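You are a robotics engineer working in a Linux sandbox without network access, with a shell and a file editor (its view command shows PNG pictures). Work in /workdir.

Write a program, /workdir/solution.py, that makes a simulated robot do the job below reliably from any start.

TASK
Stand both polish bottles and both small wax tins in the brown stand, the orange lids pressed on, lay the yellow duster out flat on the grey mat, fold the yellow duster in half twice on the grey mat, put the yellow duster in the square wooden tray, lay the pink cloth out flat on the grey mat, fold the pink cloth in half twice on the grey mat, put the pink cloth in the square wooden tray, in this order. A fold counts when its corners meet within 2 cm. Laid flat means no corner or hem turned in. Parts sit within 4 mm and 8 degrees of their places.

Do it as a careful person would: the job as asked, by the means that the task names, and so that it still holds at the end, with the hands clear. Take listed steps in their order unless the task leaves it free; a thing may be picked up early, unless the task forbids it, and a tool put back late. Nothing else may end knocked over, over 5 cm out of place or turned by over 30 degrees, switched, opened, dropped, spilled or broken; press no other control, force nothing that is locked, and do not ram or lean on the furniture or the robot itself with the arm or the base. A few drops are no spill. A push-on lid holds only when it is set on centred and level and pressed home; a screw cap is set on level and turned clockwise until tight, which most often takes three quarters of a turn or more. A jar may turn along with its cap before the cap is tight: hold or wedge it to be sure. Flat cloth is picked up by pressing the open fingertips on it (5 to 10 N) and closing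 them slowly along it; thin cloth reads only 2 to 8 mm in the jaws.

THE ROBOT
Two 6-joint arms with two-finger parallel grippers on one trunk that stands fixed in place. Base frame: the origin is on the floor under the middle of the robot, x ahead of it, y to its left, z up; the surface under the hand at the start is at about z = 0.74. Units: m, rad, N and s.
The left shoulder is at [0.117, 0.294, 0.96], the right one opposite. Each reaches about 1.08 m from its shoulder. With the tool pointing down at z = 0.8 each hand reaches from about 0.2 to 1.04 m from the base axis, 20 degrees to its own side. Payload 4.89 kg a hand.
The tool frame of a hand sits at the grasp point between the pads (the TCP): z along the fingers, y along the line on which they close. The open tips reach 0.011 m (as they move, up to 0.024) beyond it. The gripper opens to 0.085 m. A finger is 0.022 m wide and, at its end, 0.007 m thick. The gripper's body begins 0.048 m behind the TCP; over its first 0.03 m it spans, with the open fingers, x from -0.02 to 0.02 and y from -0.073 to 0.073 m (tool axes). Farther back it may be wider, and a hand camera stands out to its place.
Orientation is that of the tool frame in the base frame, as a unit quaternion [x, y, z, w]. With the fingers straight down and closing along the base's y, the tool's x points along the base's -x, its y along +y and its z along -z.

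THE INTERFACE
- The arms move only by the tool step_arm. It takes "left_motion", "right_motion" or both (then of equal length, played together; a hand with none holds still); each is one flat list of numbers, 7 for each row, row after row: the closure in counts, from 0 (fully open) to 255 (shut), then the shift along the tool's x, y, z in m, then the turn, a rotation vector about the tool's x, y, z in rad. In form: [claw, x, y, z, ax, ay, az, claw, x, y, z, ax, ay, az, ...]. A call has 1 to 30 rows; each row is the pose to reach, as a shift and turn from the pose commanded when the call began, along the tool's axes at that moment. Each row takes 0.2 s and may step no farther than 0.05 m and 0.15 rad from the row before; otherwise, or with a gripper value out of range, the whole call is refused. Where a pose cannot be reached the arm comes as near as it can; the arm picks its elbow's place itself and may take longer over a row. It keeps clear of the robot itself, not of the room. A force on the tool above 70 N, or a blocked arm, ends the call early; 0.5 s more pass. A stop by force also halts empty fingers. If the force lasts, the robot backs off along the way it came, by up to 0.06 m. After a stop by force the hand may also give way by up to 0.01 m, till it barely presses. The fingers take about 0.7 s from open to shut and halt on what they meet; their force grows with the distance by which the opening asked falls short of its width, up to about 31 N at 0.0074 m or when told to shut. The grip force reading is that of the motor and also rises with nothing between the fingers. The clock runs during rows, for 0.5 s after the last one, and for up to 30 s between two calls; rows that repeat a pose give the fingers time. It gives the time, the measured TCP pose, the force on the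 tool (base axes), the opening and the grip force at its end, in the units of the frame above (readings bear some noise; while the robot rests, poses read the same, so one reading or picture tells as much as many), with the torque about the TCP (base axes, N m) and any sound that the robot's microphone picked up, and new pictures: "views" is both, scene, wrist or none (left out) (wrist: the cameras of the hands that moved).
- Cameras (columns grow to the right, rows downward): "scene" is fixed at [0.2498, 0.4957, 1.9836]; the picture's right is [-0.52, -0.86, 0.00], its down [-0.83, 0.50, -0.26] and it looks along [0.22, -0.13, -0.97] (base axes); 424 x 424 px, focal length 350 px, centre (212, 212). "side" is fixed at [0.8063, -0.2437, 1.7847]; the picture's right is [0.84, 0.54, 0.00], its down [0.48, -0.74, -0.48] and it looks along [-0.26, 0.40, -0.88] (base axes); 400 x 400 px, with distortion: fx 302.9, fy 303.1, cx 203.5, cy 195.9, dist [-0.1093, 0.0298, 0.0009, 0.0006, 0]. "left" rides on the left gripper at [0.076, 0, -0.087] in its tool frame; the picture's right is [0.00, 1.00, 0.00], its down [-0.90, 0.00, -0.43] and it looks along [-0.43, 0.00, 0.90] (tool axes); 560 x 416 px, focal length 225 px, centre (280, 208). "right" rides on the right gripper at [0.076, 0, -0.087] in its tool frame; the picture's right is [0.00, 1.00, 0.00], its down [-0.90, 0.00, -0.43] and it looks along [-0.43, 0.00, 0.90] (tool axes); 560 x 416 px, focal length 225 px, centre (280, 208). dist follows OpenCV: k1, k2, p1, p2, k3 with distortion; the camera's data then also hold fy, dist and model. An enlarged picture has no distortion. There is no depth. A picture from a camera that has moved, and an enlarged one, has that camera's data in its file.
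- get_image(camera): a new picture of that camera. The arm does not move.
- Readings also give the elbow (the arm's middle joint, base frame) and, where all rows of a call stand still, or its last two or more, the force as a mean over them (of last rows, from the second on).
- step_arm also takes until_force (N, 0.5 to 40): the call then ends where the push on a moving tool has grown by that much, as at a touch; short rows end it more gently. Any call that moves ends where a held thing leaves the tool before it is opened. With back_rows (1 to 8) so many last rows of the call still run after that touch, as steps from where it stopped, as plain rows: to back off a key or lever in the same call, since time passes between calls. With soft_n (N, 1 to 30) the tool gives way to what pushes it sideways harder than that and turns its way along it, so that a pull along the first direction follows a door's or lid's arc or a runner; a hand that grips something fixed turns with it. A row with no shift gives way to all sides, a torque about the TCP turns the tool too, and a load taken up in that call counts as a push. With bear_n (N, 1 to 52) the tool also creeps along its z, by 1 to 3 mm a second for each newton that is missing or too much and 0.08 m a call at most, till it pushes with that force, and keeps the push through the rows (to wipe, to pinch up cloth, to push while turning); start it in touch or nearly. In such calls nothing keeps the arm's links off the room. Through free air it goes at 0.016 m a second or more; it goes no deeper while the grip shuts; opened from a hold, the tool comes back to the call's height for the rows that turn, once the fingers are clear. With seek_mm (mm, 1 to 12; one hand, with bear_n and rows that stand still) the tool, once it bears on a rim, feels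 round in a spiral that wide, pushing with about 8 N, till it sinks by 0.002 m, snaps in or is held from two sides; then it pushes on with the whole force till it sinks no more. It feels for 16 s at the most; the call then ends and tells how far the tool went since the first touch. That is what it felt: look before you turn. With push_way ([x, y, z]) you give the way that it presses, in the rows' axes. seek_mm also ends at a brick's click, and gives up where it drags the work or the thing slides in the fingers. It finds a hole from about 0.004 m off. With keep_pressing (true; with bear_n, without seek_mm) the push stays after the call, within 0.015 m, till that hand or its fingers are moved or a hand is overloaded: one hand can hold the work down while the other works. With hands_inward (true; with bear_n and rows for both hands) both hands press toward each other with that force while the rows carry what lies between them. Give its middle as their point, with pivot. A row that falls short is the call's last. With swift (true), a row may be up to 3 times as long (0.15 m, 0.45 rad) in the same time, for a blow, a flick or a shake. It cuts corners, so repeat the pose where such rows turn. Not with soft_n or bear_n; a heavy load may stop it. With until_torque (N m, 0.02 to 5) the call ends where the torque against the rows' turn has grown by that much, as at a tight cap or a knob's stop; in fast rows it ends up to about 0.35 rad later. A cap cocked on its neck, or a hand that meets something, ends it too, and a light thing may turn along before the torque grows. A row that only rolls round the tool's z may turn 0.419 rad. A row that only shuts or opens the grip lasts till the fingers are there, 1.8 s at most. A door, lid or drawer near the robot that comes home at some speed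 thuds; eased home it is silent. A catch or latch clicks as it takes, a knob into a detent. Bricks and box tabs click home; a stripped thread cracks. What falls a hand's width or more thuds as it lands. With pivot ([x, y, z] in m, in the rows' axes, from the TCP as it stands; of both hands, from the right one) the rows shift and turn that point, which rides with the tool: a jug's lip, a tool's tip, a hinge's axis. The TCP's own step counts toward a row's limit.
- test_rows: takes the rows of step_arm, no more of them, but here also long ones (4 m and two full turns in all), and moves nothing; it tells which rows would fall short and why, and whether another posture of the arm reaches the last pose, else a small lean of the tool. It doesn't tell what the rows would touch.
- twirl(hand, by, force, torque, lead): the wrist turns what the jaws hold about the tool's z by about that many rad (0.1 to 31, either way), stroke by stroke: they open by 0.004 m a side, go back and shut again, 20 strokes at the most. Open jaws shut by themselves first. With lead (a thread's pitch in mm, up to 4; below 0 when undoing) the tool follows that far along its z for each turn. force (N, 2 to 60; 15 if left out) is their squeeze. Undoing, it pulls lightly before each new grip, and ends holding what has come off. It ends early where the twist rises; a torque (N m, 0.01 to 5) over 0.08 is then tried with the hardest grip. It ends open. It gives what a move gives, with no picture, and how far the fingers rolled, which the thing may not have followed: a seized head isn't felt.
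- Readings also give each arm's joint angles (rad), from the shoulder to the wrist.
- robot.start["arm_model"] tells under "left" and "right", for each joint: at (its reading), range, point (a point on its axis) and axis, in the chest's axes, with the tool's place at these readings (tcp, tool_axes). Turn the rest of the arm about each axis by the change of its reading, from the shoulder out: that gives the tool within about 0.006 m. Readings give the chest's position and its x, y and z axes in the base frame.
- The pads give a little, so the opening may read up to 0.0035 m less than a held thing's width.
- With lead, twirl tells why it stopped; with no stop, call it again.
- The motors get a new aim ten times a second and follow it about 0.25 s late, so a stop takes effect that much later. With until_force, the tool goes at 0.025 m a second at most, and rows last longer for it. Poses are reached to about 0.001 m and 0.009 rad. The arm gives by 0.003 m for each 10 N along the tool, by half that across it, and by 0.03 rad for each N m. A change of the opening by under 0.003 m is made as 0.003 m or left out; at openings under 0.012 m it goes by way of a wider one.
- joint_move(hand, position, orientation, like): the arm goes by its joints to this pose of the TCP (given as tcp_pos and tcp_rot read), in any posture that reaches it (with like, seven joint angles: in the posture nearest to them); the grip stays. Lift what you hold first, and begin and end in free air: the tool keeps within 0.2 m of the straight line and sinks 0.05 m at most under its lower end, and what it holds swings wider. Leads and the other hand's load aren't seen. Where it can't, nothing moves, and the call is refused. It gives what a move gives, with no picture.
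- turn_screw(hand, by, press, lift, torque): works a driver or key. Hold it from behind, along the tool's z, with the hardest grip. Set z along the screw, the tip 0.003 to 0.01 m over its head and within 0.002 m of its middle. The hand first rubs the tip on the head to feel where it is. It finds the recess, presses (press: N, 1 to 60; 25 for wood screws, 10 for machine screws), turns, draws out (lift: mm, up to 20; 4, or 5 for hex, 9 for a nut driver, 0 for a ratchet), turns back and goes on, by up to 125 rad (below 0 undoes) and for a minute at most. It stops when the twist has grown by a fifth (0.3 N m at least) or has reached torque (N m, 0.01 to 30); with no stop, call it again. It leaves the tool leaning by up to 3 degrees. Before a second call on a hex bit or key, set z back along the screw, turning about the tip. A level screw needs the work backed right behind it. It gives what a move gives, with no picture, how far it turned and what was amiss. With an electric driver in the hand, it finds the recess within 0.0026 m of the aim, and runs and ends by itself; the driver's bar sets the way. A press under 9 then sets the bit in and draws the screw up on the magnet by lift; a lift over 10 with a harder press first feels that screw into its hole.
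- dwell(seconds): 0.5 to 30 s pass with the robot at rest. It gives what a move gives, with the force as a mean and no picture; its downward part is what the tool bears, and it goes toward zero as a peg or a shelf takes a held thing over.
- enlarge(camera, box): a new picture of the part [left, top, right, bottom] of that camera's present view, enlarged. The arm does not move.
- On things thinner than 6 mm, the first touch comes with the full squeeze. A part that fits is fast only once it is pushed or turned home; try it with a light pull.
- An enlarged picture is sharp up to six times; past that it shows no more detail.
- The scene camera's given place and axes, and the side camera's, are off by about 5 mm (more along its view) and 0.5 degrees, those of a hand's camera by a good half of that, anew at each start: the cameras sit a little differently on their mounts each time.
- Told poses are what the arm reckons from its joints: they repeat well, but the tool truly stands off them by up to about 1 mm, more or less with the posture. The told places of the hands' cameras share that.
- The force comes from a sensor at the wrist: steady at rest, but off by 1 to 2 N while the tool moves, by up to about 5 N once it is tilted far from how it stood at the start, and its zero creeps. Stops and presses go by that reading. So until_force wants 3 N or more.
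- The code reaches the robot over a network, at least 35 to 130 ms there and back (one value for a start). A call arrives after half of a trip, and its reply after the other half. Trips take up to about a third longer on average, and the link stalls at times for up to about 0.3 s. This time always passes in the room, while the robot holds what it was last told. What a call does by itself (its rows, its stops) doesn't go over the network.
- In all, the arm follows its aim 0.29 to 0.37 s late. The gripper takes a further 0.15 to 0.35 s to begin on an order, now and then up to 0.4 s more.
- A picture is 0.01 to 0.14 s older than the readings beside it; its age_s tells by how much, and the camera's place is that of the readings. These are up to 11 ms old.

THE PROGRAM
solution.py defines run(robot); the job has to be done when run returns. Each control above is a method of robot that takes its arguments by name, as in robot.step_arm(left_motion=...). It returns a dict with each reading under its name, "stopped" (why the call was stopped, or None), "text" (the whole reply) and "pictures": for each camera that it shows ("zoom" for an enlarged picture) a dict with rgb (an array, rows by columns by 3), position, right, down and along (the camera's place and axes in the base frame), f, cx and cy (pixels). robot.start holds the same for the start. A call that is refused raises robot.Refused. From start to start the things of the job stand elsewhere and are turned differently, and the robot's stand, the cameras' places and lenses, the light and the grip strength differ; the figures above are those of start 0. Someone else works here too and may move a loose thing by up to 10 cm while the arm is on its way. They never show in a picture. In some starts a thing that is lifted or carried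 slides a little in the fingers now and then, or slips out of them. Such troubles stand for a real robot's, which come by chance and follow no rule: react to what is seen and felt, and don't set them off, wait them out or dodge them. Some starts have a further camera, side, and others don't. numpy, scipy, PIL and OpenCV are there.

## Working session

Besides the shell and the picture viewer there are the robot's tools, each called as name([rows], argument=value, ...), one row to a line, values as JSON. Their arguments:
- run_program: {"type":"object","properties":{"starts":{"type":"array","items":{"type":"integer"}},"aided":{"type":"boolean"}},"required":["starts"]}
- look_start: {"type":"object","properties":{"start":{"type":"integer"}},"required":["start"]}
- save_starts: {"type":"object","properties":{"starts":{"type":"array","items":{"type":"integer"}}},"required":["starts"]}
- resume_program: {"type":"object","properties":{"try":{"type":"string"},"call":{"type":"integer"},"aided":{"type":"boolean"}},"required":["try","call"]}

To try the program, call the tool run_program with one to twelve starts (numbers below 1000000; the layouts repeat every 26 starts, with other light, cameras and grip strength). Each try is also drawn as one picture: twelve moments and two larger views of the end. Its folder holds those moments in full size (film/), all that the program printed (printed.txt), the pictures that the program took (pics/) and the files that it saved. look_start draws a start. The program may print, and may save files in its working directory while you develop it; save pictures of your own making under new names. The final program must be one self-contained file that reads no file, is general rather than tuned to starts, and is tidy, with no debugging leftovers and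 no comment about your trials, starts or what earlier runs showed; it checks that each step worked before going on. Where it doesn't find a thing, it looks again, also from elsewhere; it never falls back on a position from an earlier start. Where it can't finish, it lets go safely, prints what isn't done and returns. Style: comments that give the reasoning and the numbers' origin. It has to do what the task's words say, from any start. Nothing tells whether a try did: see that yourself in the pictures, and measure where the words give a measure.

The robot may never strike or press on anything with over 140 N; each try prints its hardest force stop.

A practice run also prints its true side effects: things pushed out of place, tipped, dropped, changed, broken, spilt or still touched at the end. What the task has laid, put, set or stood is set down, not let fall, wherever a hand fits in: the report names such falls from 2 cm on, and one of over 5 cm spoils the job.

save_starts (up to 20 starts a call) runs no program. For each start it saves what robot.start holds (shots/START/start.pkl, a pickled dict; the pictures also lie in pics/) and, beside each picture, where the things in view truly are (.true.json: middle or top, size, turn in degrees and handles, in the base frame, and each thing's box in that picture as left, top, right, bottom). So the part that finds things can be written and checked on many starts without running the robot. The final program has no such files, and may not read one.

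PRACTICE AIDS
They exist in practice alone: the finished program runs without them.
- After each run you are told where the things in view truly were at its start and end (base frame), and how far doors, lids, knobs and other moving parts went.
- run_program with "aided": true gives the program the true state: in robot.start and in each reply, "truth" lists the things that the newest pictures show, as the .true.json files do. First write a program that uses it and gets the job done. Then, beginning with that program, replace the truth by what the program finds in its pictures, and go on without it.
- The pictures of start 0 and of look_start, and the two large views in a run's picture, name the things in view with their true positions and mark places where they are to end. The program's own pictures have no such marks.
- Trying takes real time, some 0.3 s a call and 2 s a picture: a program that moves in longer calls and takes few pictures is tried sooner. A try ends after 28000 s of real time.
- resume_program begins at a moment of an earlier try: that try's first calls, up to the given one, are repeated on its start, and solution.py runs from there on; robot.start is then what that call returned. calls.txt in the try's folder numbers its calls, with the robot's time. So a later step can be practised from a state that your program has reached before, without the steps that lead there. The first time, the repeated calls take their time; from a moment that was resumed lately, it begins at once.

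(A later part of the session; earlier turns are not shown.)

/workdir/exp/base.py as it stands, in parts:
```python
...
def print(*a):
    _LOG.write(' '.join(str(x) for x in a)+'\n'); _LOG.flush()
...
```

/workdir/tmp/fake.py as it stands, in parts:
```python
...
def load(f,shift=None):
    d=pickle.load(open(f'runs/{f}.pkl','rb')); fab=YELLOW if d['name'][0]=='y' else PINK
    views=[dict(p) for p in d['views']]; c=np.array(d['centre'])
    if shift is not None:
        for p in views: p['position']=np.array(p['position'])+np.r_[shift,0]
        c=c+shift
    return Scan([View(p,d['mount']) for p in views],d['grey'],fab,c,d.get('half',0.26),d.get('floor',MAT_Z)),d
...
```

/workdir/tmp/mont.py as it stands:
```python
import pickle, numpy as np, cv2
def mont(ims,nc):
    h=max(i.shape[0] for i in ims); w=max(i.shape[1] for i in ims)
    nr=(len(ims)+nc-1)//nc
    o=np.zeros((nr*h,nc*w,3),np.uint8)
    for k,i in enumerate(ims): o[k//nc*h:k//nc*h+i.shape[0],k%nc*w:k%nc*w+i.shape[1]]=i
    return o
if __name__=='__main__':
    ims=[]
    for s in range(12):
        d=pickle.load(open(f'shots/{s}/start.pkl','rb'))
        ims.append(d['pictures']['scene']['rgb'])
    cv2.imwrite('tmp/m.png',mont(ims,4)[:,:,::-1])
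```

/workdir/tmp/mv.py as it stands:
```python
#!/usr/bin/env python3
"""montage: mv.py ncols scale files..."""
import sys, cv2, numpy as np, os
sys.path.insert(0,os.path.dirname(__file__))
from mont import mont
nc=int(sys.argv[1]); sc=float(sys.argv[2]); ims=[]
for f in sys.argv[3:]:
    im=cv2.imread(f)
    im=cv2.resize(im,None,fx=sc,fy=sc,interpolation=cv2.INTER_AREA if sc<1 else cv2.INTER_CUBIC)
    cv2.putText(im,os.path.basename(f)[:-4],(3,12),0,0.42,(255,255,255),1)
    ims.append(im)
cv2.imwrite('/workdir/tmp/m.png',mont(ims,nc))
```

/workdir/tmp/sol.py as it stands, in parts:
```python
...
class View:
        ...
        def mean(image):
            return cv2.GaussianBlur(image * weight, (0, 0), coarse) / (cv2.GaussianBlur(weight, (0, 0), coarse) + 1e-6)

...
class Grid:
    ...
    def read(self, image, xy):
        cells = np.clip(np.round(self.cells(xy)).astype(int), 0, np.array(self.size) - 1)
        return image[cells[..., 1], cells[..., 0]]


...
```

```bash
cd /workdir; for s in 138 139 148 149 153 157; do echo "== $s"; grep -A22 -E "FOLD[12]" runs/063_start$s/log.txt | grep -E "FOLD|@ (lifted|half|laid|gone)|seen|lifted" | cut -c1-130; done; ls runs/063_start134 | head -80
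```

```text
== 138
FOLD1 span 0.233 [-0. -1.] -0.12 [array([-0.  ,  0.02]), array([-0.  ,  0.02])]
  lifted 625.6 [(0.0025, 12.9), (0.0028, 29.8)]
    @ lifted [[12, 25, 30], [1, -253, 35], [-270, -266, 4], [-272, 29, 6]]
    @ half [[9, 28, 121], [4, -252, 125], [129, -280, 2], [165, 3, 1]]
    seen [[-3.0, -1.0]] aim [7.0, -27.0]
    seen [[0.0, -1.0]] aim [-23.0, 21.0]
    @ laid [[15, 23, 25], [-26, -251, 30], [10, -261, 4], [42, 24, 1]]
    @ gone [[5, 20, 4], [-30, -261, 12], [-19, -265, 3], [7, 25, 1]]
FOLD2 span 0.099 [-1.  0.] 0.04 [array([ 0.02, -0.46]), array([0.04, 0.1 ])]
  lifted 679.3 [(0.0025, 29.7), (0.0037, 10.6)]
    @ lifted [[-244, 41, 5], [0, 24, 54], [17, 17, 20], [-249, 43, 1]]
    @ half [[142, 18, 2], [-4, 24, 134], [17, 18, 102], [153, 9, 13]]
    seen [[18.0, -13.0], [7.0, -4.0]] aim [5.0, -29.0]
    @ laid [[25, 47, 2], [-4, 24, 48], [18, 16, 17], [36, 39, 13]]
    @ gone [[-12, 47, 1], [0, 22, 15], [3, 30, 8], [0, 41, 5]]
== 139
FOLD1 span 0.247 [-0. -1.] -0.01 [array([-0.  ,  0.02]), array([-0.  ,  0.02])]
  lifted 284.5 [(0.0027, 6.7), (0.0027, 10.1)]
    @ lifted [[-1, 24, 31], [-250, 31, 1], [-256, -279, 1], [10, -278, 25]]
    @ half [[-1, 25, 114], [156, 26, 1], [155, -283, 7], [15, -274, 107]]
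    seen [[-3.0, -2.0]] aim [8.0, -4.0]
    seen [[-0.0, -1.0]] aim [8.0, 2.0]
    @ laid [[-1, 25, 28], [36, 29, 1], [35, -280, 7], [10, -277, 23]]
    @ gone [[-7, 27, 13], [2, 29, 1], [3, -281, 1], [-4, -278, 3]]
FOLD2 span 0.098 [-1.  0.] -0.01 [array([ 0.04, -0.56]), array([0.04, 0.01])]
  lifted 334.7 [(0.0041, 29.9), (0.0085, 26.4)]
    @ lifted [[-270, 21, 14], [-273, 29, 1], [7, 22, 22], [2, 16, 35]]
    @ half [[146, 20, 1], [153, 7, 1], [7, 22, 113], [2, 16, 124]]
    seen [[17.0, -18.0], [10.0, -5.0]] aim [7.0, -24.0]
    @ laid [[23, 47, 1], [30, 33, 1], [8, 22, 19], [2, 16, 29]]
    @ gone [[-15, 48, 1], [13, 31, 1], [-20, 26, 6], [-4, 16, 6]]
== 148
FOLD1 span 0.244 [-0. -1.] 0.04 [array([0.  , 0.02]), array([0.  , 0.02])]
  lifted 313.8 [(0.0023, 19.7), (0.0023, 31.8)]
    @ lifted [[-254, 36, 1], [9, 28, 26], [-1, -278, 25], [-253, -277, 6]]
    @ half [[148, 35, 1], [9, 28, 108], [2, -279, 109], [146, -276, 6]]
    seen [[-1.0, -1.0]] aim [4.0, 9.0]
    seen [[2.0, -1.0]] aim [0.0, 0.0]
    @ laid [[34, 32, 1], [10, 27, 21], [-4, -276, 22], [29, -281, 2]]
    @ gone [[-1, 33, 1], [-28, 30, 3], [-7, -274, 7], [-4, -281, 2]]
FOLD2 span 0.096 [-1.  0.] -0.01 [array([ 0.04, -0.56]), array([0.04, 0.01])]
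  lifted 359.3 [(0.0027, 31.7), (0.0027, 15.1)]
    @ lifted [[-271, 28, 1], [-270, 2, 3], [1, 19, 36], [3, 23, 38]]
FOLD2 span 0.095 [-1.  0.] -0.07 [array([ 0.07, -0.56]), array([0.04, 0.01])]
  lifted 395.6 [(0.0027, 31.9), (0.0023, 31.8)]
    @ lifted [[-259, 42, 1], [-256, 15, 3], [3, 23, 61], [-1, 27, 42]]
FOLD2 span 0.095 [-1.  0.] -0.08 [array([ 0.08, -0.56]), array([0.03, 0.01])]
  lifted 431.8 [(0.0023, 32.1), (0.0039, 6.6)]
    @ lifted [[-255, 41, 1], [-253, 15, 3], [3, 26, 33], [2, 31, 22]]
    @ half [[176, 34, 1], [138, 25, 6], [3, 26, 120], [2, 31, 109]]
    seen [[-2.0, 0.0], [36.0, 9.0]] aim [11.0, 6.0]
    @ laid [[61, 32, 1], [24, 20, 8], [3, 26, 29], [5, 31, 18]]
    @ gone [[22, 31, 1], [-17, 19, 3], [-1, 21, 4], [-34, 28, 5]]
UNFOLD 0.145
  lifted 480.1 [(0.0023, 31.5)]
    @ lifted [[0, 13, 23], [-4, -14, 12], [0, -9, 26], [-24, -13, 16]]
    @ laid [[-1, 14, 14], [-239, 70, 13], [0, -10, 17], [-43, 10, 4]]
== 149
FOLD1 span 0.224 [-0. -1.] -0.02 [array([-0.2 ,  0.02]), array([0.2 , 0.02])]
  lifted 215.6 [(0.0032, 8.8), (0.0024, 12.3)]
    @ lifted [[4, -250, 22], [13, 20, 16], [-268, 49, 7], [-270, -236, 11]]
    @ half [[4, -250, 114], [13, 21, 107], [146, 55, 4], [157, -231, 1]]
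    seen [[2.0, -15.0]] aim [-0.0, 6.0]
    seen [[-2.0, -0.0]] aim [5.0, -24.0]
    @ laid [[10, -250, 18], [13, 21, 11], [41, 43, 4], [39, -245, 1]]
    @ gone [[-13, -248, 3], [-4, 34, 4], [5, 42, 3], [2, -246, 1]]
UNFOLD 0.292
  lifted 263.2 [(0.0036, 7.0), (0.0029, 5.2)]
    @ lifted [[0, -20, 25], [13, 254, 18], [31, 269, 4], [1, -14, 24]]
FOLD1 span 0.229 [-0. -1.] 0.13 [array([0.  , 0.02]), array([0.  , 0.02])]
  lifted 460.2 [(0.0024, 6.5), (0.0024, 25.7)]
    @ lifted [[4, -257, 26], [9, 20, 22], [-272, 32, 7], [-268, -250, 10]]
    @ half [[3, -254, 114], [11, 19, 113], [164, 36, 1], [166, -248, 1]]
    seen [[-1.0, -2.0]] aim [17.0, 6.0]
    seen [[-1.0, -2.0]] aim [16.0, -12.0]
    @ laid [[5, -255, 21], [8, 21, 16], [34, 29, 1], [34, -256, 1]]
    @ gone [[-4, -254, 7], [-9, 28, 3], [-1, 32, 1], [0, -258, 1]]
FOLD2 span 0.098 [-1.  0.] -0.04 [array([ 0.06, -0.46]), array([0.04, 0.1 ])]
  lifted 508.8 [(0.0043, 25.7), (0.0053, 25.7)]
    @ lifted [[12, 26, 47], [-248, 39, 3], [-252, 47, 1], [11, 34, 19]]
    @ half [[9, 27, 130], [142, 38, 9], [155, 35, 8], [13, 33, 104]]
    seen [[16.0, -5.0], [3.0, -2.0]] aim [6.0, -4.0]
    @ laid [[8, 27, 44], [23, 42, 9], [36, 39, 8], [11, 34, 16]]
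    @ gone [[-3, 34, 23], [-13, 42, 2], [-1, 38, 2], [-17, 27, 6]]
UNFOLD 0.16
== 153
FOLD1 span 0.227 [-0. -1.] 1.61 [array([ 0.02, -0.  ]), array([ 0.02, -0.  ])]
  lifted 237.0 [(0.0029, 9.1), (0.0026, 15.6)]
    @ lifted [[2, -18, 45], [6, 258, 25], [-275, 263, 1], [-256, -28, 2]]
    @ half [[0, -16, 135], [6, 255, 114], [159, 257, 4], [149, -35, 1]]
    seen [[-2.0, -0.0]] aim [-7.0, 6.0]
    seen [[0.0, -1.0]] aim [11.0, -2.0]
    @ laid [[-1, -15, 41], [24, 258, 20], [51, 260, 4], [39, -32, 1]]
    @ gone [[10, -22, 10], [8, 245, 3], [14, 259, 1], [1, -32, 1]]
FOLD2 span 0.099 [1. 0.] 0.02 [array([-0.05, -0.46]), array([-0.04,  0.1 ])]
  lifted 284.6 [(0.0038, 41.7), (0.0035, 41.3)]
    @ lifted [[-242, -41, 10], [11, -26, 34], [4, -32, 26], [-254, -30, 1]]
    @ half [[96, -85, 1], [9, -26, 116], [3, -32, 106], [162, -13, 1]]
    seen [[-19.0, 21.0], [47.0, -51.0]] aim [-5.0, 0.0]
    @ laid [[-5, -88, 1], [9, -25, 30], [3, -31, 21], [63, -12, 1]]
    @ gone [[-42, -86, 1], [-13, -25, 3], [-16, -23, 2], [25, -9, 1]]
UNFOLD 0.215
  lifted 338.1 [(0.0026, 12.8)]
    @ lifted [[1, -22, 24], [31, 42, 23], [27, 46, 21], [61, 70, 7]]
    @ laid [[1, -20, 15], [-234, -80, 6], [-349, 41, 3], [-199, 51, 1]]
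FOLD1 span 0.225 [-0. -1.] 1.38 [array([0.02, 0.  ]), array([0.02, 0.  ])]
  lifted 499.7 [(0.0029, 12.8), (0.0026, 18.0)]
    @ lifted [[-273, -24, 1], [-268, 256, 15], [11, 255, 53], [4, -25, 30]]
    @ half [[156, -24, 8], [129, 244, 1], [9, 256, 138], [1, -23, 118]]
    seen [[1.0, -3.0]] aim [9.0, -3.0]
    seen [[15.0, 9.0]] aim [-6.0, -5.0]
    @ laid [[41, -21, 8], [5, 248, 1], [-4, 257, 45], [2, -23, 24]]
    @ gone [[7, -21, 4], [-30, 247, 1], [-21, 259, 22], [-13, -18, 4]]
FOLD2 span 0.082 [-1.  0.] -0.04 [array([ 0.07, -0.56]), array([0.03, 0.12])]
  lifted 546.2 [(0.0083, 27.8), (0.0077, 40.9)]
    @ lifted [[3, 40, 38], [-238, 27, 1], [-248, 36, 21], [1, 24, 37]]
    @ half [[-13, 1, 20], [150, -120, 20], [149, 40, 1], [10, 21, 118]]
    seen [[-2.0, -2.0], [160.0, 37.0]] aim [0.0, -13.0]
    @ laid [[-81, 13, 10], [47, -125, 23], [36, 55, 1], [9, 24, 32]]
    @ gone [[-109, 9, 2], [20, -137, 19], [-1, 60, 1], [-11, 30, 4]]
UNFOLD 0.231
  lifted 599.7 [(0.0032, 13.6)]
    @ lifted [[-80, -31, 2], [47, -178, 20], [1, 16, 24], [1, -15, 37]]
    @ laid [[-73, 29, 14], [-162, 46, 1], [1, 15, 14], [1, -14, 26]]
== 157
FOLD1 span 0.23 [-0. -1.] -0.01 [array([-0.  ,  0.02]), array([-0.  ,  0.02])]
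  lifted 229.2 [(0.0023, 13.1), (0.0023, 33.7)]
    @ lifted [[-271, 32, 1], [-271, -257, 1], [5, -261, 24], [2, 20, 42]]
    @ half [[164, 39, 10], [166, -247, 12], [4, -259, 113], [1, 22, 131]]
    seen [[2.0, 3.0]] aim [16.0, 12.0]
    seen [[5.0, -2.0]] aim [20.0, -16.0]
    @ laid [[37, 28, 9], [34, -259, 12], [10, -259, 18], [1, 22, 36]]
    @ gone [[1, 29, 5], [-1, -263, 5], [7, -257, 3], [-10, 30, 16]]
FOLD2 span 0.098 [-1.  0.] -0.01 [array([ 0.05, -0.56]), array([0.04, 0.01])]
  lifted 274.8 [(0.0032, 14.4), (0.0085, 34.1)]
    @ lifted [[-253, 42, 6], [10, 22, 14], [19, 21, 48], [-254, 31, 17]]
    @ half [[149, 32, 3], [16, 20, 99], [17, 19, 128], [142, 33, 4]]
    seen [[7.0, -4.0], [-0.0, -3.0]] aim [2.0, -13.0]
    @ laid [[34, 45, 4], [10, 21, 11], [17, 16, 37], [26, 47, 3]]
    @ gone [[-4, 46, 1], [-26, 22, 6], [0, 33, 1], [-11, 48, 1]]
cal_left.pkl
cal_right.pkl
calls.txt
film
film.png
log.txt
peek_y06_000_pressed.jpg
peek_y06_001_lifted.jpg
peek_y06_002_up.jpg
peek_y06_003_half.jpg
peek_y06_004_laid.jpg
peek_y06_005_gone.jpg
peek_y08_006_pressed.jpg
peek_y08_007_lifted.jpg
peek_y08_008_up.jpg
peek_y08_009_half.jpg
peek_y08_010_laid.jpg
peek_y08_011_gone.jpg
pics
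printed.txt
rig.pkl
scan_y01.pkl
scan_y01.png
scan_y02.pkl
scan_y02.png
scan_y03.pkl
scan_y03.png
scan_y04.pkl
scan_y04.png
scan_y05.pkl
scan_y05.png
scan_y06.pkl
scan_y06.png
scan_y07.pkl
scan_y07.png
scan_y08.pkl
scan_y08.png
scan_y09.pkl
scan_y09.png
scan_y10.pkl
scan_y10.png
scan_y11.pkl
scan_y11.png
scan_y12.pkl
scan_y12.png
scan_y13.pkl
scan_y13.png
scan_y14.pkl
scan_y14.png
scan_y15.pkl
scan_y15.png
scan_y16.pkl
scan_y16.png
scan_y17.pkl
scan_y17.png
scan_y18.pkl
scan_y18.png
scan_y19.pkl
scan_y19.png
scan_y20.pkl
scan_y20.png
scan_y21.pkl
scan_y21.png
scan_y22.pkl
scan_y22.png
scan_y23.pkl
scan_y23.png
scan_y24.pkl
scan_y24.png
scan_y25.pkl
scan_y25.png
scan_y26.pkl
scan_y26.png
scan_y27.pkl
scan_y27.png
scan_y28.pkl
scan_y28.png
scan_y29.pkl
scan_y29.png
scan_y30.pkl
```

```bash
cd /workdir; python3 tmp/mv.py 6 0.85 runs/063_start134/peek_y06_00[0-5]* runs/063_start134/peek_y08_0* runs/063_start137/peek_y*_00[6-9]* runs/063_start137/peek_y*_01[01]* runs/063_start157/peek_y*_00[6-9]* runs/063_start157/peek_y*_01[01]*
```

```text
(no output)
```

View /workdir/tmp/m.png

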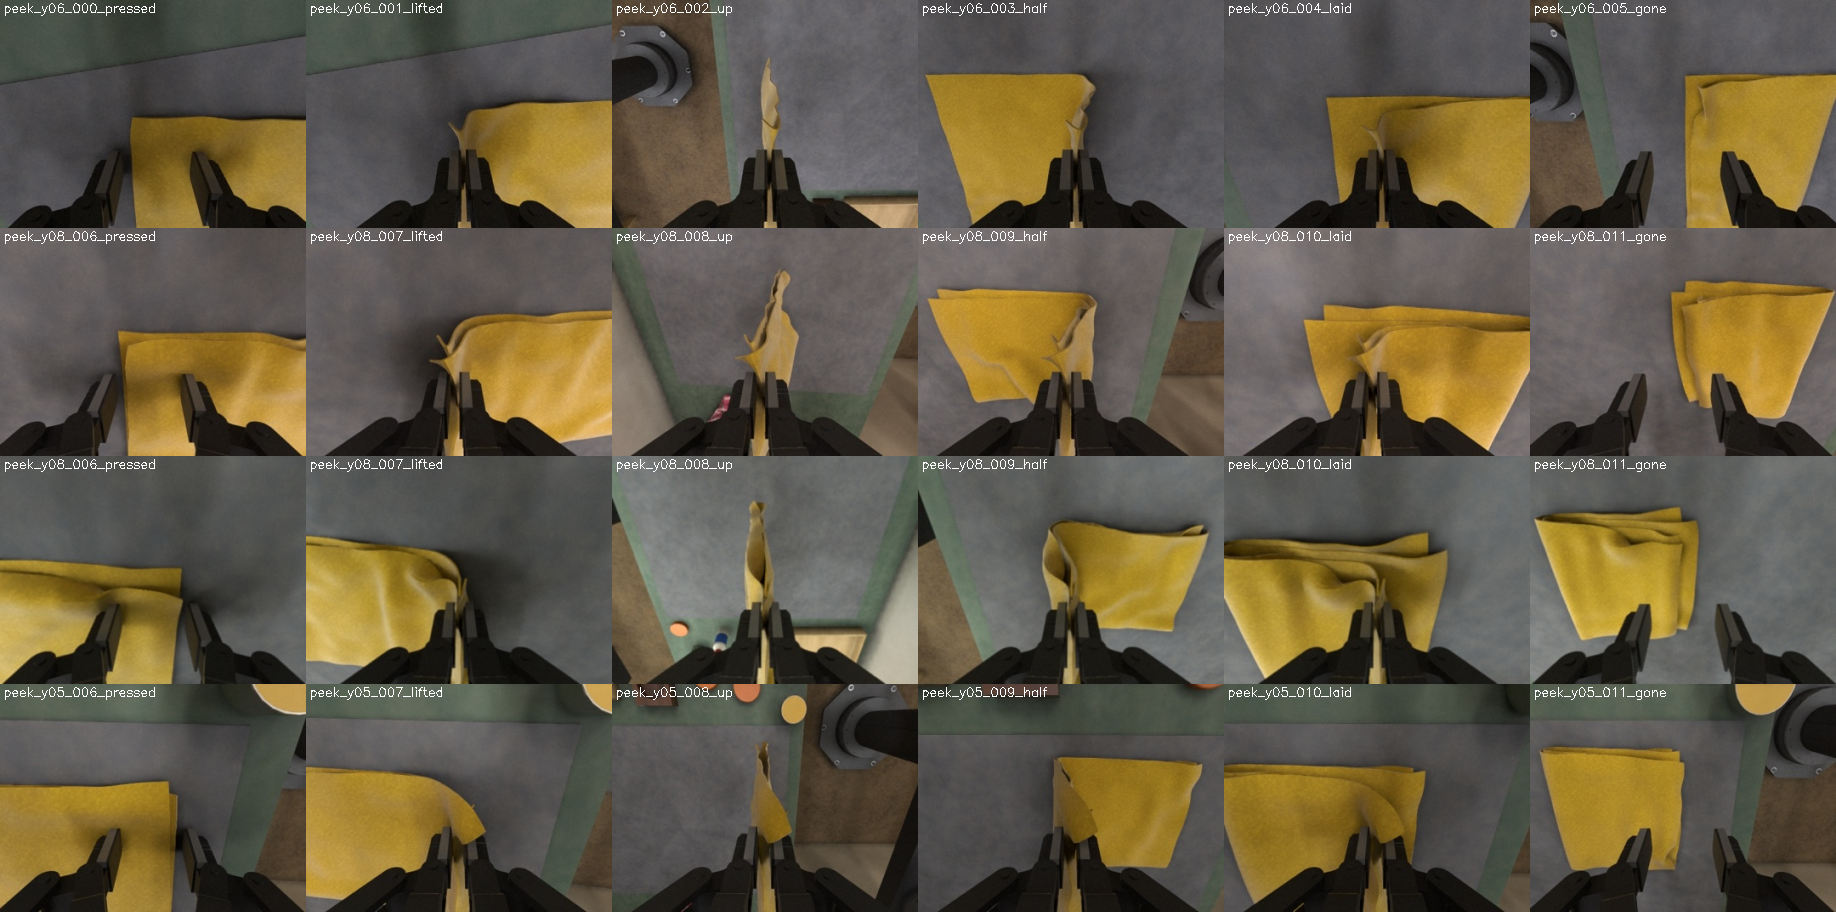

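```bash
cd /workdir; python3 - <<'E'
import pickle,glob
for f in ['runs/063_start157/scan_y06.pkl','runs/063_start157/scan_y05.pkl','runs/063_start157/scan_y04.pkl']:
    d=pickle.load(open(f,'rb')); print(d['truth'])
E
```

```text
{'name': 'yellow duster', 'centre': [0.617, 0.06, 0.747], 'corners': [[0.546, -0.016, 0.743], [0.685, -0.018, 0.744], [0.694, 0.139, 0.752], [0.552, 0.14, 0.743]], 'top_z': 0.763, 'own_corners': [[0.546, -0.016, 0.743], [0.568, 0.008, 0.748], [0.542, -0.003, 0.743], [0.553, -0.018, 0.743]], 'lies_open': 0.26}
{'name': 'yellow duster', 'centre': [0.664, 0.069, 0.745], 'corners': [[0.514, 0.142, 0.758], [0.523, -0.013, 0.745], [0.809, -0.007, 0.747], [0.812, 0.149, 0.743]], 'top_z': 0.758, 'own_corners': [[0.809, -0.007, 0.747], [0.517, -0.005, 0.747], [0.523, -0.013, 0.745], [0.81, 0.004, 0.758]], 'lies_open': 0.5}
{'name': 'yellow duster', 'centre': [0.667, 0.155, 0.744], 'corners': [[0.522, 0.307, 0.743], [0.519, -0.002, 0.743], [0.813, 0.002, 0.747], [0.813, 0.312, 0.743]], 'top_z': 0.752, 'own_corners': [[0.813, 0.312, 0.743], [0.522, 0.307, 0.743], [0.519, -0.002, 0.743], [0.813, 0.002, 0.747]], 'lies_open': 1.0}
```

```bash
cd /workdir; cat tmp/g1.py | head -40; ls old; python3 - <<'E'
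import pickle,glob,re,numpy as np
for d in sorted(glob.glob('runs/053_start*')):
    L=open(d+'/log.txt').read().split('\n')
    last=None
    for i,l in enumerate(L):
        if l.startswith(('FOLD1','FOLD2','STOW')): last=l.split()[0]; gaps=''
        if last and 'shut' in l: gaps=re.findall(r'0\.00\d+',l)
        if l.startswith('scan') and last:
            m=re.search(r'(\[\[.*\]\])',l)
            if m:
                c=np.array(eval(m.group(1)))*1000
                if last=='FOLD1':
                    dd=lambda a,b:np.linalg.norm(c[a]-c[b])
                    P=[(0,1),(3,2)] if max(dd(0,1),dd(2,3))<max(dd(1,2),dd(0,3)) else [(0,3),(1,2)]
                    P=[(a,b) if c[P[0][0],2]+c[P[1][0],2]>c[P[0][1],2]+c[P[1][1],2] else (b,a) for a,b in P]
                    ax=c[P[0][1],:2]-c[P[1][1],:2]; ax/=np.linalg.norm(ax); R=np.array([[*ax,0],[-ax[1],ax[0],0],[0,0,1]])
                    print(d[-3:],last,[(R@(c[a]-c[b])).round().astype(int).tolist() for a,b in P],gaps)
                else:
                    print(d[-3:],last,(c-[*c[:,:2].mean(0),742]).round().astype(int).tolist(),gaps)
            last=None
E
```

```text
import sys,glob,re,ast,numpy as np
tag=sys.argv[2]
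for d in sorted(glob.glob('runs/%s_*'%sys.argv[1])):
    L=open(d+'/log.txt').read().replace('array','').split('\n'); last=None
    for i,l in enumerate(L):
        if l.startswith('scan'): last=l
        if l.startswith(tag):
            j=next((k for k in range(i+1,len(L)) if L[k].startswith('scan')),None)
            if j is None: continue
            seg=L[i:j]
            e=lambda s: re.search(r'e1 (\d+) e2 (\d+)',s).groups()
            shut=next((s for s in seg if s.startswith('  shut')),''); lif=next((s for s in seg if s.startswith('  lifted')),''); laid=next((s for s in seg if s.startswith('  laid')),'')
            g=lambda s,k: [round(x[k]*1000,1) if k is not None else round(x*1000,1) for x in ast.literal_eval(s[s.index('['):])] if s else None
            w=last.split()
            o=[d[-3:],w[1]+w[2],'E',e(last)[0 if tag!='STOW' else 1],'->','/'.join(e(L[j])),'shut',g(shut,2),'lift',g(lif,0),'laid',g(laid,None), ' '.join(l.split()[1:3])]
            if len(sys.argv)>3:
                for t in sys.argv[3:]:
                    s=next((s for s in seg if s.startswith('    @ '+t)),None)
                    if s: o+=[t,s[s.index('['):].replace(' ','').replace('],[',' ')]
            print(*o)
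src_0745
src_1000
src_1230
src_1600
src_1900
119 FOLD1 [[-4, 6, 13], [6, 5, 14]] ['0.0029', '0.0024']
119 FOLD2 [[4, -3, 15], [-34, -2, 1], [-2, -16, 1], [30, 20, 1]] ['0.0079', '0.0024']
119 FOLD1 [[-10, -3, 2], [-1, 7, 10]] ['0.0024', '0.002']
119 FOLD2 [[15, 0, 4], [48, -28, 12], [31, 8, 16], [-93, 20, 6]] ['0.0033', '0.0035']
120 FOLD1 [[-13, 11, 2], [-8, 3, 0]] ['0.0023', '0.0023']
120 FOLD2 [[-20, -59, 1], [40, -79, 11], [-6, 71, 1], [-13, 66, 1]] ['0.0023', '0.0021']
120 FOLD1 [[-12, 4, 3], [-6, -1, 0]] ['0.0023', '0.0029']
120 FOLD2 [[33, -74, 12], [31, -90, 6], [-32, 84, 1], [-31, 80, 1]] ['0.0036', '0.0021']
121 FOLD1 [[-5, -5, 5], [0, -1, 1]] ['0.0024', '0.0024']
121 FOLD2 [[10, 0, 2], [1, -1, 1], [-8, 1, 1], [-4, 1, 10]] ['0.0032', '0.0036']
121 STOW [[0, -8, 8], [-2, -8, 6], [10, 15, 8], [-10, 0, 15]] ['0.0041']
121 FOLD1 [[-4, -15, 12], [-3, -4, 0]] ['0.0024', '0.0024']
121 FOLD2 [[10, 4, 1], [4, -1, 1], [-6, 2, 1], [-8, -5, 15]] ['0.0041', '0.0032']
121 STOW [[8, -7, 7], [-2, -3, 6], [-3, 7, 12], [-4, 3, 36]] ['0.0053']
122 FOLD1 [[-15, 8, 15], [-2, 5, 4]] ['0.0024', '0.0024']
122 FOLD2 [[18, -3, 1], [-14, 7, 1], [-6, 2, 6], [2, -7, 1]] ['0.0032', '0.0036']
122 STOW [[10, -20, 6], [7, 2, 9], [3, -2, 13], [-21, 20, 6]] ['0.0044']
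122 FOLD1 [[3, -7, 1], [10, -12, 16]] ['0.0024', '0.0024']
122 FOLD2 [[1, -1, 7], [-11, 3, 1], [5, 2, 1], [5, -3, 7]] ['0.0036', '0.004']
122 STOW [[4, 4, 20], [-1, 6, 13], [3, -4, 13], [-5, -8, 23]] ['0.0036']
123 FOLD1 [[-14, 5, 11], [-19, -27, 0]] ['0.0023', '0.0029']
123 FOLD2 [[12, 8, 1], [1, -16, 4], [9, 8, 4], [-23, 0, 1]] ['0.0036', '0.0036']
123 STOW [[15, -8, 6], [-15, -6, 8], [-3, -8, 11], [3, 22, 6]] ['0.0072']
123 FOLD1 [[3, -2, 17], [0, 3, 1]] ['0.0023', '0.0023']
123 FOLD2 [[-24, 87, 1], [-22, 86, 2], [42, -125, 1], [4, -48, 1]] ['0.0023', '0.0023']
123 FOLD1 [[6, -2, 1], [11, -11, 17]] ['0.0023', '0.0023']
123 FOLD2 [[10, 37, 1], [-8, 41, 2], [-12, -32, 3], [10, -46, 1]] ['0.0023', '0.0029']
124 FOLD1 [[8, 6, 24], [8, -13, 21]] ['0.0023', '0.0023']
124 FOLD2 [[-3, 9, 21], [-3, 2, 1], [8, 1, 5], [-3, -12, 5]] ['0.0047', '0.0036']
124 STOW [[-19, 20, 14], [3, -2, 1], [13, -3, 5], [2, -16, 5]] ['0.0031']
124 STOW [[25, 6, 23], [-20, 12, 6], [4, -16, 6], [-10, -3, 9]] ['0.0073']
124 FOLD1 [[-7, -10, 12], [5, -6, 2]] ['0.0023', '0.0029']
124 FOLD2 [[10, 6, 2], [6, 0, 1], [-12, 1, 2], [-5, -6, 15]] ['0.0044', '0.0029']
124 STOW [[12, 6, 2], [8, 0, 1], [-10, 0, 2], [-8, -6, 15]] ['0.0021']
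125 FOLD1 [[-9, 0, 0], [-11, 5, 5]] ['0.0023', '0.0029']
125 FOLD2 [[2, 16, 10], [34, -74, 7], [-18, 38, 6], [-20, 20, 6]] ['0.0032', '0.0023']
125 FOLD1 [[8, -3, 6], [6, 0, 6]] ['0.0023', '0.0023']
125 FOLD2 [[2, -3, 14], [-13, 5, 1], [5, 2, 1], [6, -5, 8]] ['0.0052', '0.0032']
125 STOW [[-2, -1, 15], [-12, 5, 1], [6, 2, 1], [8, -5, 7]] ['0.0023']
125 STOW [[-6, 0, 15], [-10, 4, 1], [8, 2, 1], [8, -6, 7]] ['0.004']
125 STOW [[-15, 17, 19], [-1, -10, 6], [4, 1, 6], [12, -8, 14]] ['0.004']
125 FOLD1 [[-7, -10, 11], [0, -5, 1]] ['0.0023', '0.0023']
126 FOLD1 [[3, -5, 2], [12, -9, 14]] ['0.0019', '0.0024']
126 FOLD2 [[-1, 3, 6], [-8, -1, 1], [2, -1, 3], [8, -2, 13]] ['0.0035', '0.0035']
126 STOW [[3, -3, 15], [4, 9, 6], [-1, -7, 7], [-7, 1, 24]] ['0.0067']
126 FOLD1 [[1, -4, 10], [8, -5, 3]] ['0.0027', '0.0024']
126 FOLD2 [[-15, 34, 11], [-24, 24, 2], [21, -29, 1], [18, -28, 14]] ['0.0027', '0.0027']
127 FOLD1 [[-5, -7, 2], [11, -11, 19]] ['0.0024', '0.0032']
127 FOLD2 [[-7, -5, 1], [-12, 10, 24], [10, 1, 2], [8, -7, 2]] ['0.0036', '0.0036']
127 STOW [[-1, -4, 1], [-29, 7, 25], [15, 3, 3], [14, -6, 2]] ['0.008']
127 FOLD1 [[12, -5, -6], [21, -11, 21]] ['0.0024', '0.0024']
127 FOLD2 [[-9, 21, 1], [-15, 19, 1], [8, -20, 1], [17, -20, 15]] ['0.0024', '0.0036']
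129 FOLD1 [[-8, -3, 9], [0, -11, -2]] ['0.0024', '0.0029']
129 FOLD2 [[30, 15, 1], [-14, 38, 2], [-12, -29, 1], [-4, -23, 9]] ['0.006', '0.0029']
131 FOLD1 [[-6, 5, 5], [-11, -2, 3]] ['0.0026', '0.0026']
131 FOLD2 [[11, 2, 5], [6, 1, 1], [-13, -12, 1], [-3, 8, 7]] ['0.0029', '0.0038']
131 STOW [[-9, -10, 13], [-4, -6, 6], [-10, 12, 6], [23, 6, 10]] ['0.0035']
131 FOLD1 [[-5, -7, 2], [-16, 6, -1]] ['0.0064', '0.0026']
131 FOLD2 [[21, 22, 13], [6, 28, 17], [-8, -26, 8], [-18, -26, 11]] ['0.0048', '0.0035']
131 FOLD1 [[-1, 5, 7], [1, 3, 1]] ['0.0029', '0.0026']
131 FOLD2 [[-5, -1, 9], [-8, -4, 4], [4, -2, 1], [10, 6, 6]] ['0.0038', '0.0035']
136 FOLD1 [[-4, 2, 15], [9, 4, 8]] ['0.0025', '0.0027']
136 FOLD2 [[1, 1, 1], [-3, -3, 16], [6, -1, 10], [-5, 4, 7]] ['0.004', '0.0045']
136 STOW [[20, 50, 6], [4, 50, 15], [-1, -60, 6], [-24, -40, 6]] []
136 FOLD1 [[15, -1, 5], [12, -10, 7]] ['0.0025', '0.0027']
136 FOLD2 [[1, 1, 18], [-15, 4, 1], [7, 4, 1], [6, -8, 13]] ['0.0035', '0.004']
136 STOW [[-10, 18, 19], [-8, -22, 7], [12, 8, 6], [6, -4, 19]] ['0.0065']
```

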